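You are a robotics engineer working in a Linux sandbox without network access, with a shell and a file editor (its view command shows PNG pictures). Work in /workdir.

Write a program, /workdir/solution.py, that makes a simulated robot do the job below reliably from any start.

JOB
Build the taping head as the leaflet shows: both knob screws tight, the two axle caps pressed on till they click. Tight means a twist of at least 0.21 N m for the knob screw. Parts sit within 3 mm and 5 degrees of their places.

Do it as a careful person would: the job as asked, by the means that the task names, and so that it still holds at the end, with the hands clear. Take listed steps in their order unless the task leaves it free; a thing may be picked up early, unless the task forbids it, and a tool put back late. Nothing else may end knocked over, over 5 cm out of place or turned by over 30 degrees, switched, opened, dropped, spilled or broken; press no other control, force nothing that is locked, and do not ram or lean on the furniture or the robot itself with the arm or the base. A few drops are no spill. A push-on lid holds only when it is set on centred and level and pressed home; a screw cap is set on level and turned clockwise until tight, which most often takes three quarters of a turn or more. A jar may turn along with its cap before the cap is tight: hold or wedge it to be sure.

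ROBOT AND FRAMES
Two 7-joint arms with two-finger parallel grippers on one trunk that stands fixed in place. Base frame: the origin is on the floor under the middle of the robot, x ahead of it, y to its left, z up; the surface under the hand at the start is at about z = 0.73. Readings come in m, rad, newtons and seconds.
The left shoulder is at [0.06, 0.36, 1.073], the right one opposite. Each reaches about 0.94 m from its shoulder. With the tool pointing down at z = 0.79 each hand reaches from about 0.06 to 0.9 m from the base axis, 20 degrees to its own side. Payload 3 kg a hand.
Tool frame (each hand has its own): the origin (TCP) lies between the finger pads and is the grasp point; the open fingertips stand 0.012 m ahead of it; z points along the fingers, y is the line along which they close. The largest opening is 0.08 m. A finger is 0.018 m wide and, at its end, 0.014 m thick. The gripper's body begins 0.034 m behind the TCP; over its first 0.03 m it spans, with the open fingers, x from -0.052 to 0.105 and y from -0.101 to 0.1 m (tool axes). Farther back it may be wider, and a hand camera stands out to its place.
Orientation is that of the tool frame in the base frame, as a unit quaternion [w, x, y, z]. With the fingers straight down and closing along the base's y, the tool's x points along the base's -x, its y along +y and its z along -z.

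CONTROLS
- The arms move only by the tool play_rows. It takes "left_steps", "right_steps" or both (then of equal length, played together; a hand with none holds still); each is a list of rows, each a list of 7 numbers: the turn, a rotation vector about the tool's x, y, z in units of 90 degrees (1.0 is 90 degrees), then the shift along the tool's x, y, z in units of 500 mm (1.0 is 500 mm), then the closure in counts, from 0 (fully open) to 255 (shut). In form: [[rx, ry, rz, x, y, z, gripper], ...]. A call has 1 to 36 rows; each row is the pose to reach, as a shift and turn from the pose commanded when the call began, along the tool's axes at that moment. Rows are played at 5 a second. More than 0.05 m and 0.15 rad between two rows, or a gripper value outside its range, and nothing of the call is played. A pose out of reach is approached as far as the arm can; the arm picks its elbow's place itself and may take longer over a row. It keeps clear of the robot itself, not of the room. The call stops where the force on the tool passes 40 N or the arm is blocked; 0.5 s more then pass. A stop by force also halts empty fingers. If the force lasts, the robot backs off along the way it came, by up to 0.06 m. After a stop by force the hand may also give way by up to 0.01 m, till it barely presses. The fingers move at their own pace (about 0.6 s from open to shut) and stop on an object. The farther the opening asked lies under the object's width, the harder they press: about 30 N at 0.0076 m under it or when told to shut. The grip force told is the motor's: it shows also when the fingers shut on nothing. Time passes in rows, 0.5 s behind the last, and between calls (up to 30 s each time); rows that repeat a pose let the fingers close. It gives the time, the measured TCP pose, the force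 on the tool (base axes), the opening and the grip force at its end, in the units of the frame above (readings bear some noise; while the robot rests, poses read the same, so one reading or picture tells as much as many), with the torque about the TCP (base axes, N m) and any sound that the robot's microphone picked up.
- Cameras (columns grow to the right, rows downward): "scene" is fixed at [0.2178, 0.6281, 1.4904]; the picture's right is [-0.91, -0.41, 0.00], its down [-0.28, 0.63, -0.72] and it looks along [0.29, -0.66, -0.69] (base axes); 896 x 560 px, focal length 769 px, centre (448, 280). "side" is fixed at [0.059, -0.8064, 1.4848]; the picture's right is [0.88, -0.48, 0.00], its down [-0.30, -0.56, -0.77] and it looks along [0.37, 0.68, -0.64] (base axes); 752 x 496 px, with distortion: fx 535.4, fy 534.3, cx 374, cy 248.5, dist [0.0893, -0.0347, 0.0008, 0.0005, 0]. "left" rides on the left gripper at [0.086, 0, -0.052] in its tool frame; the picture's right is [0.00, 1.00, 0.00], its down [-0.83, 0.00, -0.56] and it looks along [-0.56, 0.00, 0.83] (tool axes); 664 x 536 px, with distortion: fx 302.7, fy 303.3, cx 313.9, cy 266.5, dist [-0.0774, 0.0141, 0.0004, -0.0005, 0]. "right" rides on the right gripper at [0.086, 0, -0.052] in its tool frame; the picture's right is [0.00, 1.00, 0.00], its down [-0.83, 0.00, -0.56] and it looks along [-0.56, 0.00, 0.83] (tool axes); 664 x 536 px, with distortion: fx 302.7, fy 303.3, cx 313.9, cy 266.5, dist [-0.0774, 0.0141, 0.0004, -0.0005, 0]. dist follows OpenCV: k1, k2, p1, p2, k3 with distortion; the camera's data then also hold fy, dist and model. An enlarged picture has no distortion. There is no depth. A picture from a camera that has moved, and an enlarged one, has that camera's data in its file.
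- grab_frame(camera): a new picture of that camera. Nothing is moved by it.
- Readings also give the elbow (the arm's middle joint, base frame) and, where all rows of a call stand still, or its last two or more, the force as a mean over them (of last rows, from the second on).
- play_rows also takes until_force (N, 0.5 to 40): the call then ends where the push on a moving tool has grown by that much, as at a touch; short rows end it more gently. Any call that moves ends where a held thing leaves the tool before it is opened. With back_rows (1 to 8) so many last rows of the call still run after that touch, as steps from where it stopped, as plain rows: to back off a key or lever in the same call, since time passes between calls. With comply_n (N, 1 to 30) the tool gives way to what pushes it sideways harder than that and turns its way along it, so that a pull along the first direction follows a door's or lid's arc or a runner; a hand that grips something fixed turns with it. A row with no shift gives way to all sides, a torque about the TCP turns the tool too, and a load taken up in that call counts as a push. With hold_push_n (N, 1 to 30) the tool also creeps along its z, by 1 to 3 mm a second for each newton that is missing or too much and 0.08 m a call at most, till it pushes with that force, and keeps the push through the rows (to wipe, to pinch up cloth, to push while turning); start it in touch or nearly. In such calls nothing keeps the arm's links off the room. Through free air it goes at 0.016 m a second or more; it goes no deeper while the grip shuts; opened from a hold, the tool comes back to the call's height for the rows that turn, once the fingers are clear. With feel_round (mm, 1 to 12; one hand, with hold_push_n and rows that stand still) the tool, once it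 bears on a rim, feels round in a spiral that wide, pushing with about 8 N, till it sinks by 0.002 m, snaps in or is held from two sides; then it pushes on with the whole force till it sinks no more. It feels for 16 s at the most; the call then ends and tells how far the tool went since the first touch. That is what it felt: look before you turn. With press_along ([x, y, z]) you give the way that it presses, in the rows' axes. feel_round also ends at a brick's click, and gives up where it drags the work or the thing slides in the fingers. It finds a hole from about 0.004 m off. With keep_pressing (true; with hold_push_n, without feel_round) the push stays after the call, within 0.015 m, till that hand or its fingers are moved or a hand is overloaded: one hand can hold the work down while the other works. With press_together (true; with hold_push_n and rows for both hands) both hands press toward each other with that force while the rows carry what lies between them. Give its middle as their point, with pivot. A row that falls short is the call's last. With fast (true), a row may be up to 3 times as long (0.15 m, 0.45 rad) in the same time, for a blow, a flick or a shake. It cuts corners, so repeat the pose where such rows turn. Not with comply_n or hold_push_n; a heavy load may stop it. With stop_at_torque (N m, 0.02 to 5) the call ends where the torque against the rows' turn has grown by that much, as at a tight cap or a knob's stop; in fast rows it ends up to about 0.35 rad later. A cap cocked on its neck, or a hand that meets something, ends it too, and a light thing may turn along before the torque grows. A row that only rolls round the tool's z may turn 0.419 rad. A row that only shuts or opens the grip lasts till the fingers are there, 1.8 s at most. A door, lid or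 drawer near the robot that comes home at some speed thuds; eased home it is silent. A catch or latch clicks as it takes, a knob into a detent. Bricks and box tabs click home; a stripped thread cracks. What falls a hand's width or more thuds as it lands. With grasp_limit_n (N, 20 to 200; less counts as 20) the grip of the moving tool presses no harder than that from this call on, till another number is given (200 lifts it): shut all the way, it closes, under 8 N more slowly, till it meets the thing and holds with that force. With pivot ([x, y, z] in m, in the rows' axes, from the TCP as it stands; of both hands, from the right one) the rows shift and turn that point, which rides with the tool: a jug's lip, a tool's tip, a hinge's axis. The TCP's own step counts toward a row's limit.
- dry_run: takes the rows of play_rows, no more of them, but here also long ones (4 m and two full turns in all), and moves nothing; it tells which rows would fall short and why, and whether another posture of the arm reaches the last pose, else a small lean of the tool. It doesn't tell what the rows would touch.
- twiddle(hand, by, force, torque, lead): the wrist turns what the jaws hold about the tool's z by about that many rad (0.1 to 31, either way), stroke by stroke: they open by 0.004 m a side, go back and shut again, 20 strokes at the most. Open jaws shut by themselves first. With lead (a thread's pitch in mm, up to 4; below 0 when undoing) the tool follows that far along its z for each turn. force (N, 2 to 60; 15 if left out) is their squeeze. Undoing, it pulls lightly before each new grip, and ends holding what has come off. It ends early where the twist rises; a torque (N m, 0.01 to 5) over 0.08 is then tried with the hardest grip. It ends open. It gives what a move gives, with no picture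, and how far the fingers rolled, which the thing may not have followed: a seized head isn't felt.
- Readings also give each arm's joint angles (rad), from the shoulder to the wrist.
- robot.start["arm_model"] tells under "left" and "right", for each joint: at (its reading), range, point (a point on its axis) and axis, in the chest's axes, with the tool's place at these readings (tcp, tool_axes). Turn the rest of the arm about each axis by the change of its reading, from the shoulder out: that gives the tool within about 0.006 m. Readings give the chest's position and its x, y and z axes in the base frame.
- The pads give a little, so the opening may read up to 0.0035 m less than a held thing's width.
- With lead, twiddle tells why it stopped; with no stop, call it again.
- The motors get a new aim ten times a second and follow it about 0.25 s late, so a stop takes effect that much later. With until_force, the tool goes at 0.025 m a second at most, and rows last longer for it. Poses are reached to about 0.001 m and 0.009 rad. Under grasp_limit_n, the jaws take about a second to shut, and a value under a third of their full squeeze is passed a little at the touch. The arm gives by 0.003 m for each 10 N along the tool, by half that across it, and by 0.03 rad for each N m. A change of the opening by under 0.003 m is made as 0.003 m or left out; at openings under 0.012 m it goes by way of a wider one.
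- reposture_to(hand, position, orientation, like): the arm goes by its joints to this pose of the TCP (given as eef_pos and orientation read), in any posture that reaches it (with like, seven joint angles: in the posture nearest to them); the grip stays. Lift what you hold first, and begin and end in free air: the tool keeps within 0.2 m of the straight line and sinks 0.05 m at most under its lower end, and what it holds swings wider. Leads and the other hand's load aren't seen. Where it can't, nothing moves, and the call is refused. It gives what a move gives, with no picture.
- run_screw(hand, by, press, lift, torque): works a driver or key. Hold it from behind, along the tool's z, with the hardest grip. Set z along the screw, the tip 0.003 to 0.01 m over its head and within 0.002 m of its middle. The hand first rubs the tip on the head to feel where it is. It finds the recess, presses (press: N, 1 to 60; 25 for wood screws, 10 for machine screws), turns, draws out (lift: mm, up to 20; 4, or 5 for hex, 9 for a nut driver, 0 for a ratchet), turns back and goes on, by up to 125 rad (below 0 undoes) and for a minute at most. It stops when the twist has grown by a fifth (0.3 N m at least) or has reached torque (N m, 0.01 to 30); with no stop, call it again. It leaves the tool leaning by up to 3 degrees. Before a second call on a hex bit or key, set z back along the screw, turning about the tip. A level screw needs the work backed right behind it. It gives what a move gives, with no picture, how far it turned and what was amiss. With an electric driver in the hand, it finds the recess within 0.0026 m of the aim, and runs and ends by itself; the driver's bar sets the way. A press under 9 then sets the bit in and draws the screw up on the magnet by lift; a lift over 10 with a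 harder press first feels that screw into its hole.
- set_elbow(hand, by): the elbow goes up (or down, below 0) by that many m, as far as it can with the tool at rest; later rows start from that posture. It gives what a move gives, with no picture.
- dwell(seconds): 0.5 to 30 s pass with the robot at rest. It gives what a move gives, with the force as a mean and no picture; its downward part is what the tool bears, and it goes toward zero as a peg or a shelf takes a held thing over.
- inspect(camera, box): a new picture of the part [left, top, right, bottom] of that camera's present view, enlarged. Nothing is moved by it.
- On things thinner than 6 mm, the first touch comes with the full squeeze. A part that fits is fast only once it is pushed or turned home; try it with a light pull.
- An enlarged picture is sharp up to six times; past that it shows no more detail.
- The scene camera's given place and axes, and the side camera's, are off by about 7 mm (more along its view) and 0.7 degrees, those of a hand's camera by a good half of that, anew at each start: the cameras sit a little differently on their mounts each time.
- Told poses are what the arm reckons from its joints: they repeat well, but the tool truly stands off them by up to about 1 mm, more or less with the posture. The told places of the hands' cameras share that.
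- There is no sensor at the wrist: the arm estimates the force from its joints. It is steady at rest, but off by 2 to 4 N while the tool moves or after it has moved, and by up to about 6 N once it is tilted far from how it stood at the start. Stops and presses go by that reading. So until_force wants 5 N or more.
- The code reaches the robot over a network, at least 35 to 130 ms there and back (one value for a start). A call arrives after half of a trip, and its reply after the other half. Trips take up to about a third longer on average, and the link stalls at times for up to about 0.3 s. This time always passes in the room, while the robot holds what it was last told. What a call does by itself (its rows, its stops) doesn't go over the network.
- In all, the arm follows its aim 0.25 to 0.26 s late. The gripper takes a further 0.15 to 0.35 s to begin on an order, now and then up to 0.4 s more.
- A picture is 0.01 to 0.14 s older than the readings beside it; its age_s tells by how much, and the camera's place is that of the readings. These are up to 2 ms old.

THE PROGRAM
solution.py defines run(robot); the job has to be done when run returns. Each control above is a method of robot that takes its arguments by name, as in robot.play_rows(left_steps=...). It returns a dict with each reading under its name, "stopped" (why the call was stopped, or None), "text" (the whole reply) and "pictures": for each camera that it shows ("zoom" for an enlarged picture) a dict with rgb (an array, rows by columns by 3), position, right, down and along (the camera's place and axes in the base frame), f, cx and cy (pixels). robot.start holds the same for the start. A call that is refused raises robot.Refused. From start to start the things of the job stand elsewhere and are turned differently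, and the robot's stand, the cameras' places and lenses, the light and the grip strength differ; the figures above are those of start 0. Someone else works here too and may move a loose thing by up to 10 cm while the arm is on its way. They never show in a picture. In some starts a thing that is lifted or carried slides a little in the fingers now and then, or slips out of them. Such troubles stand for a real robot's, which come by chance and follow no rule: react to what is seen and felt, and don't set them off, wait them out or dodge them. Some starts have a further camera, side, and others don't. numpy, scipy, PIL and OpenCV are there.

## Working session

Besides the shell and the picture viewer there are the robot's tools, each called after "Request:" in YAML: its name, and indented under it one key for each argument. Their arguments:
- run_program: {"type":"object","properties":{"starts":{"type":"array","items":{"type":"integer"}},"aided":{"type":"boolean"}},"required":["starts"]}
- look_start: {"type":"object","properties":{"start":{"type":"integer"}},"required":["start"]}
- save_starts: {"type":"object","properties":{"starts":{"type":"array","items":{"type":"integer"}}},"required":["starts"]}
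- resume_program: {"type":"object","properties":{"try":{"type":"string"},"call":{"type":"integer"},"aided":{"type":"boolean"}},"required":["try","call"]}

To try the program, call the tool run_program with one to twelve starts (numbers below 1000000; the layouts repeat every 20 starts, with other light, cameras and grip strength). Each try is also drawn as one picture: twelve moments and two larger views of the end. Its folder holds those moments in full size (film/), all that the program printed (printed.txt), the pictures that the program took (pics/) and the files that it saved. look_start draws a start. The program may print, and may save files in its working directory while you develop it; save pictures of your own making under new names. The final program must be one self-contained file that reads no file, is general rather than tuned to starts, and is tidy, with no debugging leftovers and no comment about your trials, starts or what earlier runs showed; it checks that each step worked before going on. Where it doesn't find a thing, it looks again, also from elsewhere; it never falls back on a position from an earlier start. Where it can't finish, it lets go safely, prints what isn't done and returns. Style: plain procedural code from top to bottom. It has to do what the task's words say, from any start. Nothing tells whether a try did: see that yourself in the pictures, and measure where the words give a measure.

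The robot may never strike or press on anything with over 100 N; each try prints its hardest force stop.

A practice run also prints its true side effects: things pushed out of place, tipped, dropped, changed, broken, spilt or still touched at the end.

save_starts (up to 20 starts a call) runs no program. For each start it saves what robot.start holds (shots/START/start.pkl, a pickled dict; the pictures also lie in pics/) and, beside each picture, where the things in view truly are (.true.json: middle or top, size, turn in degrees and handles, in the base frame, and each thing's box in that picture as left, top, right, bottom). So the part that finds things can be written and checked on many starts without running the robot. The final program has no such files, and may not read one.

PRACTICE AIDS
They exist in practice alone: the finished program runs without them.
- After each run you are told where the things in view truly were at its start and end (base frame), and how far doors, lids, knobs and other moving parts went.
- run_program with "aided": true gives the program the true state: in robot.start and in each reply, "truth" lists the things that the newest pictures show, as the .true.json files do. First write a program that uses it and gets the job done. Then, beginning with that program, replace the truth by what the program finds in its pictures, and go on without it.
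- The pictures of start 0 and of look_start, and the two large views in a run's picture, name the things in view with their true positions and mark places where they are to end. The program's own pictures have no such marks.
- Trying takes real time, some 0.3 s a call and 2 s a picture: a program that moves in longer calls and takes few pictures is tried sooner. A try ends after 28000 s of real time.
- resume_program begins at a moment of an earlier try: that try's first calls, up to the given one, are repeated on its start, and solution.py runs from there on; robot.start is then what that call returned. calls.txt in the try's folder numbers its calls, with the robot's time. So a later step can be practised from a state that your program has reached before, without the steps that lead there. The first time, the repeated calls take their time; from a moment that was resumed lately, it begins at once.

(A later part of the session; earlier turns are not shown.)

```bash
cd /workdir; wc -l src/*.py; cat src/10_base.py src/30_motion.py
```

```text
  286 src/10_base.py
  190 src/20_vision.py
  233 src/25_find.py
  253 src/30_motion.py
  264 src/40_plan.py
  189 src/50_search.py
  282 src/60_handle.py
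  145 src/70_job.py
 1842 total
"""Builds the taping head of the leaflet.

The parts are found and measured by fitting edge models to the pictures of the
hand cameras. Every part is looked at before it is taken, again in the fingers
over its seat, and once more after it has been let go.
Poses are 4 x 4 matrices in metres; the models are written in millimetres.
"""
import itertools
import re

import cv2
import numpy as np
from scipy.optimize import least_squares
from scipy.spatial import cKDTree
from scipy.spatial.transform import Rotation

MM = 0.001
DEG = np.pi / 180
TABLE_Z = 0.73
HANDS = ("left", "right")
UP = np.array([0.0, 0.0, 1.0])


# ---------------------------------------------------------------- geometry

def pose(position=(0, 0, 0), rotation=np.eye(3)):
    T = np.eye(4)
    T[:3, :3] = rotation
    T[:3, 3] = position
    return T


def turn(axes, angles):
    return Rotation.from_euler(axes, angles).as_matrix()


def twist(x):
    return pose(x[:3], Rotation.from_rotvec(x[3:]).as_matrix())


def untwist(T):
    return np.r_[T[:3, 3], Rotation.from_matrix(T[:3, :3]).as_rotvec()]


def inv(T):
    return pose(-T[:3, :3].T @ T[:3, 3], T[:3, :3].T)


def carry(T, points):
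    return np.asarray(points, float) @ T[:3, :3].T + T[:3, 3]


def raised(T, height):
    return pose(height * UP) @ T


def norm(a):
    return np.linalg.norm(a, axis=-1)


def unit(a):
    return a / np.maximum(norm(a), 1e-12)[..., None]


def wrap(angle):
    return (angle + np.pi) % (2 * np.pi) - np.pi


def heading(vector):
    return np.arctan2(vector[..., 1], vector[..., 0])


def lean(T):
    """Angle between the z axis of a pose and the vertical, up or down."""
    return np.arccos(np.minimum(1.0, np.abs(T[..., 2, 2])))


def pointing(yaw, tilt=0.0):
    """Tool rotation with the fingers down; a positive tilt lifts the camera."""
    return turn("ZY", [yaw, np.pi + tilt])


# ------------------------------------------------------------------ models
# A piece is (edges, planes). A row of edges holds a point, the edge's
# direction, the normals of the two faces that meet there, and its type.

SMOOTH, CREASE, BORE = 0, 1, 2


def circle(radius, z, at=(0, 0), sides=32):
    a = np.arange(sides) * 2 * np.pi / sides
    return np.c_[at[0] + radius * np.cos(a), at[1] + radius * np.sin(a), np.full(sides, z)]


def rounded(length, width, radius, z, at=(0, 0), steps=4):
    corners = []
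    for k, (sx, sy) in enumerate([(1, 1), (-1, 1), (-1, -1), (1, -1)]):
        a = np.linspace(k, k + 1, steps) * np.pi / 2
        corners.append(np.c_[at[0] + sx * (length / 2 - radius) + radius * np.cos(a),
                             at[1] + sy * (width / 2 - radius) + radius * np.sin(a), np.full(steps, z)])
    return np.vstack(corners)


def edge_points(a, b, face_a, face_b, step):
    a, b, face_a, face_b = (q.reshape(-1, 3) for q in (a, b, face_a, face_b))
    counts = np.maximum(1, np.round(norm(b - a) / step)).astype(int)
    i = np.repeat(np.arange(len(a)), counts)
    along = np.concatenate([(np.arange(n) + 0.5) / n for n in counts])[:, None]
    kind = np.where((face_a * face_b).sum(1) < np.cos(40 * DEG), CREASE, SMOOTH)
    return np.c_[a[i] + along * (b - a)[i], unit(b - a)[i], face_a[i], face_b[i], kind[i]]


def solid(rings, step=3.0):
    """Convex body through level rings of points, from bottom to top."""
    rings = np.array(rings, float)
    following = np.roll(rings, -1, 1)
    sides = unit(np.cross(following[:-1] - rings[:-1], rings[1:] - rings[:-1]))
    lid = np.broadcast_to(UP, sides[:1].shape)
    faces = np.concatenate([-lid, sides, lid])
    edges = np.vstack([edge_points(rings, following, faces[:-1], faces[1:], step),
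                       edge_points(rings[:-1], rings[1:], np.roll(sides, 1, 1), sides, step)])
    offsets = np.r_[(sides * rings[:-1]).sum(2).ravel(), -rings[0, 0, 2], rings[-1, 0, 2]]
    return edges, np.c_[np.vstack([sides.reshape(-1, 3), -UP, UP]), offsets]


def lathe(profile, at=(0, 0), sides=32, step=3.0):
    return solid([circle(r, z, at, sides) for r, z in profile], step)


def slab(length, width, radius, bottom, top, at=(0, 0), step=4.0):
    return solid([rounded(length, width, radius, z, at) for z in (bottom, top)], step)


def bore(radius, z, at=(0, 0), facing=1):
    points = circle(radius, z, at, 20)
    normal = np.broadcast_to(facing * UP, points.shape)
    along = unit(np.cross(UP, points - [*at, z]))
    return np.c_[points, along, normal, normal, np.full(len(points), BORE)], None


def tube(radius, height, hole):
    profile = [(radius - 0.8, 0), (radius, 0.8), (radius, height - 0.8), (radius - 0.8, height)]
    return [lathe(profile), bore(hole, height - 1.5), bore(hole, 1.5, facing=-1)]


def skin(edges, planes):
    """Points all over a piece: its edges, and a grid on its top face."""
    low, high = edges[:, :3].min(0), edges[:, :3].max(0)
    x, y = np.meshgrid(np.arange(low[0], high[0], 8.0), np.arange(low[1], high[1], 8.0))
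    grid = np.c_[x.ravel(), y.ravel(), np.full(x.size, high[2])]
    grid = grid[(grid @ planes[:, :3].T <= planes[:, 3] + 0.01).all(1)]
    points = np.vstack([edges[:, :3], grid])
    return points[np.unique(np.round(points / 4), axis=0, return_index=True)[1]]


def bounded(edges, planes, points):
    low, high = edges[:, :3].min(0), edges[:, :3].max(0)
    return {"edges": edges, "planes": planes, "skin": points, "middle": (low + high) / 2,
            "radius": norm(edges[:, :3] - (low + high) / 2).max(), "height": high[2]}


def model(*pieces):
    edges = np.vstack([e for e, _ in pieces])
    edges[:, :3] *= MM
    bodies = [(e, p) for e, p in pieces if p is not None]
    return bounded(edges, [p * [1, 1, 1, MM] for _, p in bodies], np.vstack([skin(e, p) for e, p in bodies]) * MM)


def joined(base, part, shift):
    """One model of two, with the second one shifted. The room under it, out of reach from above, counts as filled."""
    edges = part["edges"] + np.r_[shift, np.zeros(10)]
    planes = [np.c_[p[:, :3], p[:, 3] + p[:, :3] @ shift] for p in part["planes"]]
    foot = part["skin"][part["skin"][:, 2] < MM] + shift
    skirt = [foot - depth * UP for depth in np.arange(0.012, shift[2] - 0.01, 0.012)]
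    return bounded(np.vstack([base["edges"], edges]), base["planes"] + planes,
                   np.vstack([base["skin"], part["skin"] + shift, *skirt]))


GUIDE_PINS = [(-88, 42), (-12, 44), (-56, -6)]
CHUTE_PINS = [(-20, -46), (16, -46)]
PRESS_PIN = (44, 10)
WIPER_PIN = (92, -38)
PINS = GUIDE_PINS + CHUTE_PINS + [PRESS_PIN, WIPER_PIN]
POSTS = [(-98, -48), (98, 48)]
BLOCK_HOLES = [(-32, 0), (32, 0)]
HANDLE = (-10, -2)
DECK, POST_TOP, PIN_TOP, PLATE_TOP, BLOCK_TOP = 12, 79.5, 95, 85, 30
SHANK = 12
CHUTE_OUTLINE = [(-29, -9), (29, -9)] + [(x, 12 - 9.6 * (x / 29) ** 2) for x in np.linspace(29, -29, 9)]

MODELS = {
    "frame": model(slab(230, 130, 12, 4, DECK),
                   *[lathe([(4, DECK), (4, PIN_TOP - 1.6), (2.4, PIN_TOP)], p, 16, 6) for p in PINS],
                   *[lathe([(7, DECK), (7, POST_TOP)], p, 24, 6) for p in POSTS]),
    "plate": model(slab(230, 130, 12, 0, 5), slab(44, 16, 3, 5, 30, HANDLE, 3),
                   *[bore(4.9, 5, p) for p in PINS + POSTS]),
    "block": model(slab(108, 44, 4, 0, BLOCK_TOP), *[bore(4.7, BLOCK_TOP - 1, p) for p in BLOCK_HOLES]),
    "easel": model(slab(293, 412, 1, -12, 0, step=8)),
    "guide": model(*tube(12, 66, 4.4)),
    "wiper": model(*tube(17, 66, 4.4)),
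    "press": model(*tube(24, 57, 8.4)),
    "sleeve": model(*tube(11, 68, 7.45)),
    "lower bush": model(lathe([(14.2, 0), (15, 0.8), (15, 4.2), (14.2, 5)]),
                        lathe([(7.9, 5), (7.9, 17.2), (7.1, 18)]), bore(4.4, 16.8), bore(4.4, 1.2, facing=-1)),
    "upper bush": model(lathe([(14.2, 13), (15, 13.8), (15, 17.2), (14.2, 18)]),
                        lathe([(7.1, 0), (7.9, 0.8), (7.9, 13)]), bore(4.4, 16.8), bore(4.4, 1.2, facing=-1)),
    "chute": model(solid([np.c_[CHUTE_OUTLINE, np.full(11, z)] for z in (0, 66)]),
                   *[bore(4.45, z, (x, 0), f) for x in (-18, 18) for z, f in ((64.7, 1), (1.3, -1))]),
    "screw": model(lathe([(3.6, 0), (3.6, SHANK)], sides=16, step=2), lathe([(8, SHANK), (8, 21.5)], step=2),
                   lathe([(12.3, 21.5), (13.8, 23), (13.8, 33.5), (12.3, 35)], step=2)),
    "cap": model(lathe([(9, 0), (9, 13), (6, 16)], step=2), bore(4.3, 1, facing=-1)),
}

NAMES = {"head": "head frame", "plate": "cover plate", "block": "screw block", "guide": "guide roller",
         "wiper": "wiper roller", "press": "press roller", "sleeve": "spacer sleeve", "chute": "tape chute",
         "lower bush": "lower flanged bush", "upper bush": "upper flanged bush", "screw": "knob screw",
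         "cap": "axle cap", "easel": "leaflet"}

# Boxes that enclose the hand, in its tool frame: low corner, high corner.
HAND_BOXES = [((-21, -102, -128), (21, 102, -34)),
              ((-53, -18, -82), (-21, 18, -42)),
              ((73, -16, -84), (108, 16, -47)),
              ((21, -8, -100), (80, 8, -64)),
              ((-46, -46, -160), (46, 46, -95)),
              ((-56, -56, -290), (56, 56, -150))]
FINGER_BOXES = [((-9, 0, -10), (9, 15, 12)), ((-10, 3, -18), (10, 21, -10)), ((-11, 8, -34), (11, 27, -18))]


def hand_boxes(opening):
    """Low and high corners of the six finger boxes and of the hand's other boxes."""
    finger = np.array(FINGER_BOXES) * MM + [0, opening / 2, 0]
    return np.concatenate([finger, np.sort(finger * [1, -1, 1], axis=1), np.array(HAND_BOXES) * MM])


# ------------------------------------------------------------------- state

ARMS = {}      # per hand: tool pose, opening, camera mount, what it holds and how
THINGS = []    # per thing: kind and pose; a fitted part becomes a piece of the head
SOUNDS = []    # what the microphone has picked up
MISSES = []    # hands and tool poses at which the arm has fallen short or a grasp has failed
TABLE = {}     # the area of the table that things may be put down on


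class Trouble(Exception):
    """The job cannot go on."""


def things(kind):
    return [thing for thing in THINGS if thing["kind"] == kind]


def without(*left_out):
    return [thing for thing in THINGS if not any(thing is other for other in left_out)]


def head():
    return things("head")[0]


def is_covered():
    """Whether the plate, whose handle stands over the pins, is on the head."""
    return bool(MODELS["head"]["height"] > (PIN_TOP + 10) * MM)


def follow():
    """Lets held things follow the hand."""
    for arm in ARMS.values():
        if arm["held"]:
            arm["held"]["T"] = arm["tool"] @ inv(arm["grip"])


def skin_of(thing):
    return carry(thing["T"], MODELS[thing["kind"]]["skin"])


def middle(thing):
    return carry(thing["T"], MODELS[thing["kind"]]["middle"])


def tilt_of(T):
    """Degrees by which a thing is tipped from standing upright."""
    return np.arccos(np.clip(T[2, 2], -1, 1)) / DEG


def upright(T):
    return tilt_of(T) < 20


# ------------------------------------------------------------------ motion

SHOULDER = {"left": np.array([0.06, 0.36, 1.073]), "right": np.array([0.06, -0.36, 1.073])}
SIDE = {"left": 1, "right": -1}
OTHER = {"left": "right", "right": "left"}
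PARKED = {hand: pose([0.34, SIDE[hand] * 0.66, 1.04], pointing(0)) for hand in HANDS}
FULL_OPENING = 0.08
CLEAR_Z = TABLE_Z + 0.13
# Balls that fill the forearm: share of the way from the wrist to the elbow, offset along the wrist's axis, radius.
FOREARM = np.array([(0, 0, 0.06), (0, 0.08, 0.06), (0.18, 0.085, 0.04), (0.35, 0.07, 0.04), (0.55, 0, 0.06)])
CORNERS = np.array(list(itertools.product((0, 1), repeat=3)))


def read_arms(reply):
    for hand, arm in ARMS.items():
        w, x, y, z = reply[hand + "_orientation"]
        arm["told"] = pose(reply[hand + "_eef_pos"], Rotation.from_quat([x, y, z, w]).as_matrix())
        arm["tool"] = arm["told"] @ arm["trim"]
        arm["opening"] = reply[hand + "_finger_gap"]
        arm["elbow"], arm["roll"] = np.array(reply[hand + "_elbow"]), reply[hand + "_joint angles"][6]
    SOUNDS.extend(re.findall(r"heard: (.*)", reply.get("text", "")))
    follow()
    return reply


def set_up(robot):
    for state in (ARMS, THINGS, SOUNDS, MISSES):
        state.clear()
    MODELS["head"] = MODELS["frame"]
    for hand in HANDS:
        picture = robot.start["pictures"][hand]
        ARMS[hand] = {"closure": 0, "mount": CAMERA_ON_TOOL, "held": None, "trim": np.eye(4),
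                      "K": intrinsics(picture), "dist": np.asarray(picture.get("dist", np.zeros(5)), float),
                      "size": np.array(picture["rgb"].shape[1::-1])}
    read_arms(robot.start)


def mid_yaw(hand, position):
    """Yaw of the tool at which the wrist stands in the middle of its range."""
    return heading(position - SHOULDER[hand]) - SIDE[hand] * 45 * DEG


def yaw_of(hand, T):
    """The tool's yaw, counted the way that the wrist can turn."""
    centre = mid_yaw(hand, T[..., :3, 3])
    return centre + wrap(heading(T[..., :2, 1]) - np.pi / 2 - centre)


def wrist(hand, T):
    """Where the forearm ends with the tool at T: behind the tool, and off its axis toward the shoulder."""
    axis = T[..., :3, 2]
    out = T[..., :3, 3] - 0.207 * axis - SHOULDER[hand]
    return SHOULDER[hand] + out - 0.088 * unit(out - (out * axis).sum(-1, keepdims=True) * axis)


def forearm_room(hand, T):
    """How far the wrist and the forearm stay from the easel, the only thing that is tall enough to meet them."""
    end, room = wrist(hand, T), np.inf
    for easel, (back, girth) in itertools.product(things("easel"), ((0, 0.14), (0.15, 0.08))):
        point = carry(inv(easel["T"]), end + back * unit(SHOULDER[hand] - end))
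        room = np.minimum(room, norm(np.maximum(np.abs(point) - [0.147, 0.206, 0.012], 0)) - girth)
    return room


def boxes_round(opening, kind, grip):
    """The boxes that enclose a hand and a thing in it."""
    load = carry(inv(grip), MODELS[kind]["skin"])
    return np.concatenate([hand_boxes(opening), [[load.min(0), load.max(0)]]])


def boxes_of(hand):
    """The boxes that enclose the hand as it is, with what it holds."""
    arm = ARMS[hand]
    return boxes_round(arm["opening"], arm["held"]["kind"], arm["grip"]) if arm["held"] else hand_boxes(arm["opening"])


def lowest(T, boxes):
    corners = (boxes[:, :1] + CORNERS * (boxes[:, 1:] - boxes[:, :1])).reshape(-1, 3)
    return (T[..., 2, :3] @ corners.T).min(-1) + T[..., 2, 3]


def aloft(T, boxes, level=CLEAR_Z):
    """The pose over T at which all the boxes are above the level."""
    return raised(T, max(0, level - lowest(T, boxes)))


def obstacles(some):
    """Points on these things; the easel, which is less well known, is made larger."""
    points = [np.zeros((0, 3))]
    for thing in some:
        if thing["kind"] == "easel":
            points.append(carry(thing["T"], MODELS["easel"]["skin"] * [1.06, 1.08, 1] + [0, 0, 0.015]))
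        else:
            points.append(skin_of(thing))
    return np.vstack(points)


def forearm_gap(hand, T):
    """How far wrist and forearm, in their present posture, would stay from everything with the tool shifted to T."""
    arm = ARMS[hand]
    axes = arm["tool"] @ pose([0, 0, -0.207], turn("z", arm["roll"]))
    end, aside = carry(axes, [0.088, 0, 0]), axes[:3, 1]
    centres = end + FOREARM[:, :1] * (arm["elbow"] - end) + FOREARM[:, 1:2] * aside + (T - arm["tool"])[:3, 3]
    nearest = cKDTree(obstacles(without(arm["held"]))).query(centres)[0]
    return (np.minimum(nearest, centres[:, 2] - TABLE_Z) - FOREARM[:, 2]).min()


def clearance(T, boxes, points, enough=0.02):
    """Distance between boxes in the frame T and the nearest of the points."""
    local = carry(inv(T), points)
    local = local[((local > boxes.min((0, 1)) - enough) & (local < boxes.max((0, 1)) + enough)).all(1)]
    outside = np.maximum(np.maximum(boxes[:, :1] - local, local - boxes[:, 1:]), 0)
    return norm(outside).min(initial=enough)


def between(A, B, step=0.03, angle=0.11):
    """Poses along the straight way from A to B, without A."""
    x = untwist(inv(A) @ B)
    n = int(max(norm(x[:3]) / step, norm(x[3:]) / angle)) + 1
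    return [A @ twist(x * (i + 1) / n) for i in range(n)]


def swing(hand, A, B):
    """Poses from A to B that turn the wrist within its range and keep off the shoulder."""
    yaws = yaw_of(hand, A), yaw_of(hand, B)
    plain = [pose(rotation=turn("z", -yaw) @ T[:3, :3]) for yaw, T in zip(yaws, (A, B))]
    nod = untwist(inv(plain[0]) @ plain[1])
    radii = [norm((T[:3, 3] - SHOULDER[hand])[:2]) for T in (A, B)]
    n = int(max(norm(B[:3, 3] - A[:3, 3]) / 0.035, np.hypot(yaws[1] - yaws[0], norm(nod)) / 0.105)) + 1
    poses = []
    for t in np.arange(1, n + 1) / n:
        position = (1 - t) * A[:3, 3] + t * B[:3, 3]
        out = (position - SHOULDER[hand])[:2]
        least = min(0.38, (1 - t) * radii[0] + t * radii[1])
        position[:2] += unit(out) * max(0, least - norm(out))
        poses.append(pose(position, turn("z", (1 - t) * yaws[0] + t * yaws[1])) @ plain[0] @ twist(t * nod))
    return poses


def rows_for(hand, poses):
    """Rows for these poses; a turn runs on past the half circle."""
    back, rows, last = inv(ARMS[hand]["tool"]), [], np.zeros(3)
    for T in poses:
        x = untwist(back @ T)
        last = min(x[3:], x[3:] - 2 * np.pi * unit(x[3:]), key=lambda turned: norm(turned - last))
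        rows.append([*map(float, last / (np.pi / 2)), *map(float, x[:3] / 0.5), ARMS[hand]["closure"]])
    return rows


def in_reach(robot, hand, stops):
    """Whether the arm can follow a way through these poses."""
    poses = []
    for A, B in zip([ARMS[hand]["tool"]] + stops, stops):
        poses += swing(hand, A, B)[::-6][::-1]
    try:
        return "every row is in reach" in robot.dry_run(**{hand + "_steps": rows_for(hand, poses)})["text"]
    except robot.Refused:
        return False


def off_by(hand, T):
    """How far the tool is from a pose; a radian counts as 0.15 m."""
    x = untwist(inv(T) @ ARMS[hand]["tool"])
    return max(norm(x[:3]), 0.15 * norm(x[3:]))


def fell_short(reply):
    return "out of reach" in reply["text"]


def is_blocked(reply):
    return "blocked" in (reply["stopped"] or "")


def play(robot, hand, poses, rest=0, **options):
    """Moves the hand through the poses, until it is stopped or falls short. Gives the last reply."""
    calls, first = [[]], ARMS[hand]["tool"]
    for T in [T for A, B in zip([first] + poses, poses) for T in between(A, B, 0.045)]:
        if len(calls[-1]) == 32 or norm(untwist(inv(first) @ T)[3:]) > 2.4:
            first = calls[-1][-1]
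            calls.append([])
        calls[-1].append(T)
    calls[-1] += [calls[-1][-1]] * rest
    for call in calls:
        reply = read_arms(robot.play_rows(**{hand + "_steps": rows_for(hand, call)}, **options))
        if reply["stopped"] or off_by(hand, call[-1]) > 0.007:
            break
    if is_blocked(reply) or (fell_short(reply) and off_by(hand, poses[-1]) > 0.003):
        MISSES.append((hand, poses[-1]))
    return reply


def move(robot, hand, T, rest=0):
    """A short, straight move through free air."""
    return play(robot, hand, between(ARMS[hand]["tool"], T, 0.02), rest)


def feel(robot, hand, T, force=10, rest=0):
    """A slow, straight move that ends at a touch."""
    return play(robot, hand, between(ARMS[hand]["tool"], T, 0.003, 0.03), rest, until_force=force)


def set_jaws(robot, hand, opening, **options):
    ARMS[hand]["closure"] = int(round(255 * (1 - np.clip(opening / FULL_OPENING, 0, 1))))
    return play(robot, hand, [ARMS[hand]["tool"]], **options)


def travel(robot, hand, target):
    """Takes the hand up, over everything, and down to the target. Tells whether it got there."""
    start, boxes = ARMS[hand]["tool"], boxes_of(hand)
    points = obstacles(without(ARMS[hand]["held"]))
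    for level in CLEAR_Z + np.arange(0, 0.25, 0.04):
        up, over = aloft(start, boxes, level), aloft(target, boxes, level)
        way = swing(hand, up, over)
        if all(clearance(T, boxes, points) > 0.012 and forearm_room(hand, T) > 0 for T in way[:-1]):
            break
    if not in_reach(robot, hand, [up, over, target]):
        MISSES.append((hand, target))
        return False
    climb = between(start, up) + [up] if up[2, 3] > start[2, 3] else []
    sink = [over] + between(over, target) if over[2, 3] > target[2, 3] else []
    if play(robot, hand, climb + way + sink, rest=3)["stopped"] and off_by(hand, target) > 0.007:
        MISSES.append((hand, target))
        move(robot, hand, raised(ARMS[hand]["tool"], 0.03))
    return off_by(hand, target) < 0.007


def hover(robot, hand, T):
    """Takes the hand to over T. Tells whether the arm has room to go down there; the elbow is raised if that helps."""
    if travel(robot, hand, aloft(T, boxes_of(hand))):
        if forearm_gap(hand, T) < 0.04:
            read_arms(robot.set_elbow(hand=hand, by=0.3))
        if forearm_gap(hand, T) > 0.005:
            return True
    MISSES.append((hand, T))
    return False


def is_parked(hand):
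    return off_by(hand, PARKED[hand]) < 0.03


def park(robot, hand):
    if not is_parked(hand) and not travel(robot, hand, PARKED[hand]):
        move(robot, hand, aloft(ARMS[hand]["tool"], boxes_of(hand), CLEAR_Z + 0.14))
        read_arms(robot.reposture_to(hand=hand, position=PARKED[hand][:3, 3].tolist(), orientation=[0, 0, 1, 0]))


def make_room(robot, hand):
    """Takes the other hand out of this one's way."""
    park(robot, OTHER[hand])
```

```bash
cd /workdir; cat src/40_plan.py src/50_search.py
```

```text
# ---------------------------------------------------------------- planning

# How each kind is held: the point that the pads' ends close on, and the height
# on it that the fingertips have to stay above.
HOLDS = {"guide": ((0, 0, 51), 0), "wiper": ((0, 0, 51), 0), "press": ((0, 0, 44), 0), "sleeve": ((0, 0, 53), 0),
         "chute": ((0, 1.5, 51), 0), "plate": ((0, -2, 15), 8), "lower bush": ((0, 0, 12), 6.5),
         "upper bush": ((0, 0, 16), 10.5), "screw": ((0, 0, 27), 16), "cap": ((0, 0, 8), 2.5)}
JAW_PLAY = 0.012
ROUND = set(HOLDS) - {"chute", "plate"}
# The tilts, and heights over the table, at which a fallen thing may be let go to settle nearer to upright.
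TIPPED = {"cap": [(25, 0), (105, 0), (105, 8)], "screw": [(65.5, 0), (100, 0), (100, 8)],
          "lower bush": [(50, 0), (50, 6), (118.5, 0), (125, 8)], "upper bush": [(100, 12)]}
SPINS = np.array([pose(rotation=turn("z", a * DEG)) for a in range(0, 360, 10)])


def opening_for(kind, grip):
    """How far the jaws open to pass round a thing."""
    points = carry(inv(grip), MODELS[kind]["skin"])
    in_the_way = (np.abs(points[:, 0]) < 0.011) & (points[:, 2] < 0.0115)
    return 2 * np.abs(points[in_the_way, 1]).max() + JAW_PLAY


def grips_for(kind, T, askew=False):
    """Tool poses, in a thing's frame, by which it can be taken as it stands or lies."""
    point, floor = HOLDS[kind]
    depths, rocked = [0.006], np.eye(3)
    if upright(T) or kind == "plate":
        T, yaw, level = np.eye(4), 0.0, floor * MM
        sides = {"chute": (0, 90, 180, 270), "plate": (0, 180)}.get(kind, (0,))
        turns = list(itertools.product(sides, (0, 10, -10, 20, -20, 30, -30, 45, -45)))
        depths += [0.015] * (point[2] > 40)
    else:
        inverted = lean(T) < 20 * DEG
        yaw = heading(T[:3, 1]) - np.pi / 2 if inverted else heading(T[:3, 2])
        level = max(TABLE_Z, carry(T, MODELS[kind]["skin"])[:, 2].min()) + 2 * MM
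        turns = list(itertools.product((0, 180), (-45, -35, -25, -15, 0, 15, 25, 35, 45)))
        if askew and not inverted:
            turns += itertools.product([a for a in range(0, 360, 15) if a % 180], (0, -20, 20, 40))
        if kind == "chute" and not inverted:
            rocked = Rotation.from_rotvec(-wrap(4 * heading(T[2])) / 4 * T[:3, 2]).as_matrix()
        elif kind == "cap" and not inverted:
            point = (0, 0, 11)
        elif kind == "lower bush":
            point = (0, 0, 3)
        elif kind == "upper bush" and inverted:
            point, level = (0, 0, 6), level + 4.5 * MM
    tools = [pose(carry(T, np.array(point) * MM), rocked @ pointing(yaw + a * DEG, tilt * DEG)) @ pose([0, 0, -depth])
             for a, tilt in turns for depth in depths if not tilt or depth == depths[0]]
    grips = [inv(T) @ aloft(tool, hand_boxes(FULL_OPENING)[[0, 3]], level) for tool in tools]
    return [grip for grip in grips if opening_for(kind, grip) < FULL_OPENING]


def room_cost(tool, boxes, points):
    """What it costs to have the hand here: nothing in the clear, endless where it would touch."""
    points = points[norm(points[:, :2] - carry(tool, [0, 0, -0.14])[:2]) < 0.13 + 0.15 * np.sin(lean(tool))]
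    room = min(clearance(raised(tool, 0.004), boxes[:6], points), clearance(tool, boxes[6:], points))
    return 0.012 / room - 0.6 if room > 0.003 else np.inf


def arm_cost(hand, tools):
    """What each of these tool poses costs the arm: little when easy, endless when it is out of the question."""
    roll = np.abs(yaw_of(hand, tools) - mid_yaw(hand, tools[:, :3, 3]))
    strain = np.maximum(0, (roll / DEG - 90) / 60)
    lifted = tools.copy()
    lifted[:, 2, 3] = np.maximum(tools[:, 2, 3], CLEAR_Z + 0.03)
    for span in (norm(wrist(hand, T) - SHOULDER[hand]) for T in (tools, lifted)):
        folded = np.interp(span, (0.11, 0.2, 0.24, 0.3), (1.11, 1.0, 0.35, 0))
        strain = np.max([strain, folded, (span - 0.62) / 0.085], axis=0)
    strain = np.maximum(strain, 1.1 - forearm_room(hand, tools) / 0.025)
    crowding = np.maximum(0, 0.38 - norm(tools[:, :2, 3] - SHOULDER[OTHER[hand]][:2])) / 0.06
    misses = np.zeros(len(tools))
    for T in (T for whose, T in MISSES if whose == hand):
        apart = [norm(tools[:, :2, 3] - T[:2, 3]) / 0.03, norm(tools[:, :3, 2] - T[:3, 2]) / 0.2,
                 norm(tools[:, :3, 1] - T[:3, 1]) / 0.7]
        misses += np.exp(-np.square(apart).sum(0))
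    cost = 2 * strain ** 2 + crowding ** 2 + 0.1 * roll + (lean(tools) / (30 * DEG)) ** 2 + 3 * misses
    return np.where((strain < 1.1) & (misses < 1.7), cost, np.inf)


def rated(kind, poses, grip, points):
    """For each hand, the poses of a thing at which this grip keeps off the points, the cheapest first."""
    poses = np.array(poses)
    if kind in ROUND and lean(poses[0]) < 20 * DEG:
        poses = (poses[:, None] @ SPINS).reshape(-1, 4, 4)
    boxes, tools = hand_boxes(opening_for(kind, grip)), poses @ grip
    shallow = norm(grip[:3, 3] - np.array(HOLDS[kind][0]) * MM) > 0.014
    by_the_ends = abs(grip[2, 1]) if kind in ROUND else abs(grip[0, 1]) * upright(poses[0])
    flaw = 0.7 * shallow + 6 * by_the_ends
    costs = np.array([arm_cost(hand, tools) + flaw for hand in HANDS])
    costs[:, (tools[:, 2, 2] > -np.cos(67 * DEG)) | (lowest(tools, boxes[:6]) < TABLE_Z + MM)
          | (lowest(tools, boxes[6:]) < TABLE_Z + 0.006)] = np.inf
    for i in np.nonzero(costs.min(0) < np.inf)[0]:
        costs[:, i] += room_cost(tools[i], boxes, points)
    return {hand: [(cost[i], poses[i]) for i in np.argsort(cost) if cost[i] < np.inf]
            for hand, cost in zip(HANDS, costs)}


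def options(kind, starts, goals, others, straight=False):
    """Ways to take a thing from a start to a goal, as (hand, grip, rated starts, rated goals)."""
    ways, points = [], obstacles(others)
    for grip in grips_for(kind, starts[0], askew=abs(tilt_of(goals[0]) - tilt_of(starts[0])) < 10):
        if straight and lean(grip) > DEG:
            continue
        if len(starts) > len(goals) and not any(rated(kind, goals, grip, points).values()):
            continue
        takes = rated(kind, starts, grip, points)
        if any(takes.values()):
            puts = rated(kind, goals, grip, points)
            ways += [(hand, grip, takes[hand], puts[hand]) for hand in HANDS if takes[hand] and puts[hand]]
    return ways


def unlike(choices):
    """The choices that differ clearly from the first."""
    first = choices[0][1]
    return [(cost, T) for cost, T in choices
            if norm(T[:3, 3] - first[:3, 3]) > 0.02 or norm(untwist(inv(first) @ T)[3:]) > 25 * DEG]


def visit(kind, T, grip):
    """The tool's way down to a thing at T and up again with it."""
    over = aloft(T @ grip, boxes_round(opening_for(kind, grip), kind, grip))
    return [over, T @ grip, over]


def aspects(thing):
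    """A thing's pose, and the other way to read it if it lies and both its ends are alike."""
    T, height = thing["T"], MODELS[thing["kind"]]["height"]
    flip = pose(height * UP, turn("x" if thing["kind"] in ROUND else "y", np.pi))
    return [T] if upright(T) or height < 0.05 else [T, T @ flip]


def choose(robot, candidates, goals, straight=False):
    """The easiest way within reach to take one of the things to a goal: thing, hand and tool pose."""
    ways = [(thing, *way) for thing in candidates if goals for T in aspects(thing)
            for way in options(thing["kind"], [T], goals, without(thing), straight)]
    for _ in range(60):
        ways = [way for way in ways if way[3] and way[4]]
        if not ways:
            break
        ways.sort(key=lambda w: w[3][0][0] + w[4][0][0] + 0.3 * is_parked(w[1]))
        thing, hand, grip, takes, puts = ways[0]
        make_room(robot, hand)
        fetch, bring = (visit(thing["kind"], choices[0][1], grip) for choices in (takes, puts))
        if not in_reach(robot, hand, fetch):
            takes[:] = unlike(takes)
        elif not in_reach(robot, hand, fetch + bring):
            puts[:] = unlike(puts)
        else:
            thing["T"] = takes[0][1]
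            return thing, hand, thing["T"] @ grip
    return None


def as_it_rests(thing):
    """The tilt, of those at which its kind rests on the table, that is nearest to the thing's own."""
    return min((rest[0] for rest in RESTS[thing["kind"]]), key=lambda tilt: abs(tilt - tilt_of(thing["T"])))


def free_spots():
    """Roomy spots on the table, some for each hand and some for both."""
    grid = np.array(list(itertools.product(*(np.arange(a, b, 0.02) for a, b in TABLE["area"].T))))
    room = cKDTree(obstacles(THINGS)[::3, :2]).query(grid)[0]
    grid, room = grid[room > 0.045], room[room > 0.045]
    awkward = [np.maximum(0, np.abs(norm(grid - SHOULDER[hand][:2]) - 0.52) - 0.08) for hand in HANDS]
    spots = []
    for effort in (*awkward, np.maximum(*awkward)):
        wanted = len(spots) + 3
        for spot in grid[np.argsort(effort - np.minimum(room, 0.2))]:
            if len(spots) < wanted and all(norm(spot - other) > 0.08 for other in spots):
                spots.append(spot)
    return spots


def free_places(thing, tilt):
    """Poses in which a thing may be put down on the table with this tilt."""
    kind = thing["kind"]
    spin = -heading(-thing["T"][2]) / DEG if kind == "chute" and tilt else 0
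    yaws = [0] if kind in ROUND and abs(tilt - 90) > 70 else range(0, 360, 30)
    bounds = np.array([[MODELS[kind]["skin"].min(0), MODELS[kind]["skin"].max(0)]])
    points = obstacles(without(thing))
    poses = [resting(kind, tilt, spot, yaw * DEG, spin) for spot in free_spots() for yaw in yaws]
    return [T for T in poses if clearance(T, bounds, points) > 0.015]


def stopovers(thing, tilt, goals):
    """Free places from which a thing is easily taken on to a goal."""
    places = free_places(thing, tilt)
    ways = options(thing["kind"], places, goals, without(thing)) if places and goals else []
    if not ways:
        return []
    totals, poses = map(np.array, zip(*((cost + puts[0][0], T) for _, _, takes, puts in ways for cost, T in takes)))
    alike = slice(2 if thing["kind"] in ROUND else 0, 4)
    easy = poses[totals < totals.min() + 1.5][:, :, alike]
    return [place for place in places if np.abs(easy - place[:, alike]).max((1, 2)).min() < 1e-6]


def stages(thing, goals):
    """Places that bring a part nearer to its goal, the best first, each with the thing that they lie on."""
    kind, tilt = thing["kind"], as_it_rests(thing)
    stands = block_holes() if kind == "screw" else stopovers(thing, 0, goals)
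    yield stands, things("block")[0] if kind == "screw" else None
    if upright(thing["T"]):
        return
    yield stopovers(thing, tilt, stands), None
    for lesser, height in TIPPED.get(kind, ()):
        if lesser < tilt - 10:
            tipped = [raised(T, height * MM) for T in free_places(thing, lesser)]
            yield tipped, None
            yield stopovers(thing, tilt, tipped[::2]), None


def is_on_frame(thing):
    return (np.abs(carry(inv(head()["T"]), middle(thing))[:2]) < [0.125, 0.075]).all()


def next_move(robot, kind, seat):
    """What to do next to get a part of this kind on its seat.

    That is the move itself where it can be made. Else the part is stood up or
    taken to a better place first, or freed from the head or from a neighbour.
    Gives thing, hand, tool pose, the goals and the thing that they lie on.
    """
    goals = [head()["T"] @ seat]
    parts = sorted(things(kind), key=lambda thing: tilt_of(thing["T"]))
    plan = choose(robot, [thing for thing in parts if kind != "screw" or upright(thing["T"])], goals, kind == "screw")
    if plan:
        return *plan, goals, head()
    for thing in parts:
        for places, host in stages(thing, goals):
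            plan = choose(robot, [thing], places)
            if plan:
                return *plan, places, host
    strays = [thing for thing in parts if is_on_frame(thing)]
    if strays and tip_frame(robot):
        look_for(robot, strays)
        return next_move(robot, kind, seat)
    for thing in parts:
        for blocker in blockers(thing):
            places = free_places(blocker, as_it_rests(blocker))
            places = [T for T in places if norm(T[:2, 3] - thing["T"][:2, 3]) > 0.14]
            plan = choose(robot, [blocker], places)
            if plan:
                return *plan, places, None
    if any(free(robot, thing) for free in (rake, shift_head) for thing in parts):
        return next_move(robot, kind, seat)
    raise Trouble(f"no way was found to take the {NAMES[kind]} to its place")


def cost_to_take(thing, points):
    takes = (rated(thing["kind"], [thing["T"]], grip, points) for grip in grips_for(thing["kind"], thing["T"], True))
    return min((choices[0][0] for by_hand in takes for choices in by_hand.values() if choices), default=np.inf)


def blockers(thing):
    """The loose neighbours of a thing, first those without which it could be taken."""
    def distance(neighbour):
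        return norm(skin_of(neighbour)[:, :2] - middle(thing)[:2]).min()

    near = [other for other in without(thing) if other["kind"] in HOLDS and distance(other) < 0.11
            and not (other["kind"] == "screw" and upright(other["T"]))]
    return sorted(near, key=lambda other: (cost_to_take(thing, obstacles(without(thing, other))), distance(other)))


# --------------------------------------------------------------- searching

KIT = {"block": 1, "plate": 1, "press": 1, "wiper": 1, "chute": 1, "sleeve": 2, "guide": 3,
       "upper bush": 1, "lower bush": 1, "screw": 2, "cap": 2}
LOOKOUTS = [(0.44, 0.40), (0.66, 0.38), (0.66, 0.12), (0.42, 0.10)]
LOOKOUT_Z = TABLE_Z + 0.295
SURVEY_YAWS = (0, -50 * DEG, 40 * DEG)


def measure_thing(view, thing, reach=4):
    """Measures a thing that stands or lies about where it was. Tells whether it is there."""
    kind, others = thing["kind"], without(thing)
    fair, good = (0.55, 0.7) if kind in ("head", "block") else (0.7, 0.82)
    rocking = 4 if lean(thing["T"]) > 2 * DEG else 0.1
    freedom = (5, 5, 2, 0.2, 0.2, 3) if kind == "head" else (5, 5, 0.5, rocking, rocking, 8)
    T, share = fit(kind, thing["T"], [view], freedom, reach, others)
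    if share < good:
        starts = [pose([x, y, 0]) @ thing["T"] for x, y in itertools.product((0, -0.005, 0.005), repeat=2)]
        beside, better = clearest(fit(kind, start, [view], freedom, 3, others) for start in starts)
        if better >= good:
            T, share = beside, better
    if share >= fair:
        thing["T"] = T
    return share >= fair


def is_there(robot, hand, thing, reach=4):
    return measure_thing(look(robot, hand, skin_of(thing)), thing, reach)


def measure_grip(robot, hand):
    """Sees whether the held thing has slid or turned in the fingers, and by how much."""
    arm = ARMS[hand]
    thing = arm["held"]
    kind, T, axes = thing["kind"], thing["T"], arm["tool"][:3, :3]
    views = [look(robot, hand, skin_of(thing))]
    T, share = fit(kind, T, views, (0.3, 0.3, 0.3, 0.2, 0.2, 0.2), 1, (), axes)
    if share < 0.9:
        starts = [raised(T, -drop) for drop in (0, 0.005, 0.01, 0.015)]
        for freedom in ((1, 0.3, 4, 0.3, 0.5, 0.3), (3, 0.5, 4, 1, 8, 1)):
            moved, better = clearest(fit(kind, start, views, freedom, 3, (), axes) for start in starts)
            if better > max(0.6, share + 0.08):
                T, share = moved, better
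    if share > 0.6:
        arm["grip"] = inv(T) @ arm["tool"]
        follow()


def shows(view, thing):
    """Whether most of a thing ought to be seen in a view."""
    return covered(skin_of(thing), view, without(thing)).mean() < 0.4


def gone(views, spot, least):
    """The things round a spot that should show in the views and have less support; nudged ones are noted anew."""
    lost = []
    for thing in without(*things("easel"), *things("block")):
        if thing.get("sure") or norm(skin_of(thing)[:, :2] - spot[:2]).min() > 0.22:
            continue
        seeing = [view for view in views if shows(view, thing)]
        if not seeing:
            continue
        T, share = fit(thing["kind"], thing["T"], seeing, (3, 3, 0.5, 0.1, 0.1, 3), 3, without(thing))
        if share < least:
            lost.append(thing)
        elif share > 0.65 and norm((T - thing["T"])[:3, 3]) > 0.003:
            thing["T"] = T
    return lost


def survey(robot, yaw):
    """Pictures of the whole table from both hands."""
    views = []
    for hand in HANDS:
        make_room(robot, hand)
        for x, y in LOOKOUTS:
            lookout = pose([x, SIDE[hand] * y - 0.04, 1.0], pointing(SIDE[hand] * yaw, 15 * DEG))
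            if travel(robot, hand, aloft(lookout, boxes_of(hand), LOOKOUT_Z)):
                views.append(look(robot, hand))
    return views


def free_hand(point):
    """The empty hand that is best placed to look at a point."""
    empty = [hand for hand in HANDS if not ARMS[hand]["held"]]
    return min(empty, key=lambda hand: norm(point - SHOULDER[hand]) + 0.15 * is_parked(hand))


def views_round(robot, hand, point, turns, points=None):
    """Pictures from over a point, with the hand turned and tilted in these ways."""
    make_room(robot, hand)
    out = (point - SHOULDER[hand])[:2]
    over = np.r_[SHOULDER[hand][:2] + unit(out) * np.clip(norm(out), 0.33, 0.68), TABLE_Z + 0.25]
    boxes, solids = boxes_of(hand), obstacles(things("easel"))
    for yaw, tilt in turns:
        T = pose(over, pointing(mid_yaw(hand, over) + SIDE[hand] * yaw * DEG, tilt * DEG))
        if clearance(T, boxes, solids) < 0.02:
            T = aloft(T, boxes, LOOKOUT_Z)
        if travel(robot, hand, T):
            yield look(robot, hand, points)


def confirmed(robot, candidates, count, certain):
    """Up to so many of the candidates; those that score less than certain are looked at closely first."""
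    chosen, doubts = [], 0
    for thing in candidates:
        if len(chosen) == count or doubts == count + 5:
            break
        if any(norm(middle(thing) - middle(other)) < 0.015 for other in without(*things("head")) + chosen):
            continue
        if thing["score"] < certain:
            doubts += 1
            spot = middle(thing)
            views = views_round(robot, free_hand(spot), spot, [(0, 0), (90, 0)], skin_of(thing))
            if not any(measure_thing(view, thing, 5) for view in views):
                continue
        chosen.append(thing)
    return chosen


def trace(robot, thing, views, area):
    """Finds a lost thing in the views; where it does not show, they are added to from all over the table."""
    for yaw in (*SURVEY_YAWS, None):
        for found in confirmed(robot, find(thing["kind"], views, THINGS, area, True) if views else [], 1, np.inf):
            thing.update(sure=norm(middle(found) - middle(thing)) < 0.005, T=found["T"])
            return
        if yaw and thing["kind"] != "plate" and tip_frame(robot):
            views.clear()
        if yaw is not None:
            views += survey(robot, yaw)
            area = TABLE_AREA
    raise Trouble(f"the {NAMES[thing['kind']]} was not found again")


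def look_for(robot, lost):
    """Finds things again, and any that they have knocked rather than only hidden."""
    spot = middle(lost[0])
    THINGS[:] = without(*lost)
    views = list(views_round(robot, free_hand(spot), spot, [(100, 5), (0, 5), (-100, 5)]))
    knocked = gone(views, spot, 0.5)
    THINGS[:] = without(*knocked)
    for k, thing in sorted(enumerate(lost + knocked), key=lambda entry: entry[1]["kind"] != "head"):
        if k < len(lost) or any(shows(view, thing) for view in views):
            trace(robot, thing, views, spot[:2] + [[-0.24], [0.24]] if len(views) <= 3 else TABLE_AREA)
        THINGS.append(thing)


def set_cameras(robot):
    """Calibrates both hand cameras on the bare frame."""
    turns = [(130, 0), (65, -12), (0, 15), (-60, 0), (-120, 0)]
    for hand in reversed(HANDS):
        for _ in range(3):
            views = list(views_round(robot, hand, middle(head()), turns, skin_of(head())))
            if calibrate(hand, head(), views) < 0.5 * MM:
                break
            ARMS[hand]["mount"] = CAMERA_ON_TOOL
            look_for(robot, [head()])
        else:
            raise Trouble("the cameras could not be calibrated")


def missing():
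    return [kind for kind, count in {"head": 1, "easel": 1, **KIT}.items() if len(things(kind)) < count]


def take_stock(robot):
    """Finds the frame, the easel and all the parts."""
    views = []
    for yaw in SURVEY_YAWS:
        views += survey(robot, yaw)
        if not things("easel"):
            THINGS.extend(find_easel(views))
        if not things("head"):
            THINGS.extend(find("head", views, THINGS)[:1])
            if not things("head"):
                continue
            set_cameras(robot)
        for kind, count in KIT.items():
            if len(things(kind)) < count:
                candidates = find(kind, views, THINGS, fallen=yaw != 0)
                THINGS.extend(confirmed(robot, candidates, count - len(things(kind)), 1.15))
        if not missing():
            easel = skin_of(things("easel")[0])
            near, far, centre = obstacles(THINGS)[:, 0].min() + 0.03, easel[:, 0].min(), easel[:, 1].mean()
            TABLE["area"] = np.array([[near, centre - 0.54], [far + 0.02, centre + 0.54]])
            return
    raise Trouble(f"the {NAMES[missing()[0]]} was not found")
```

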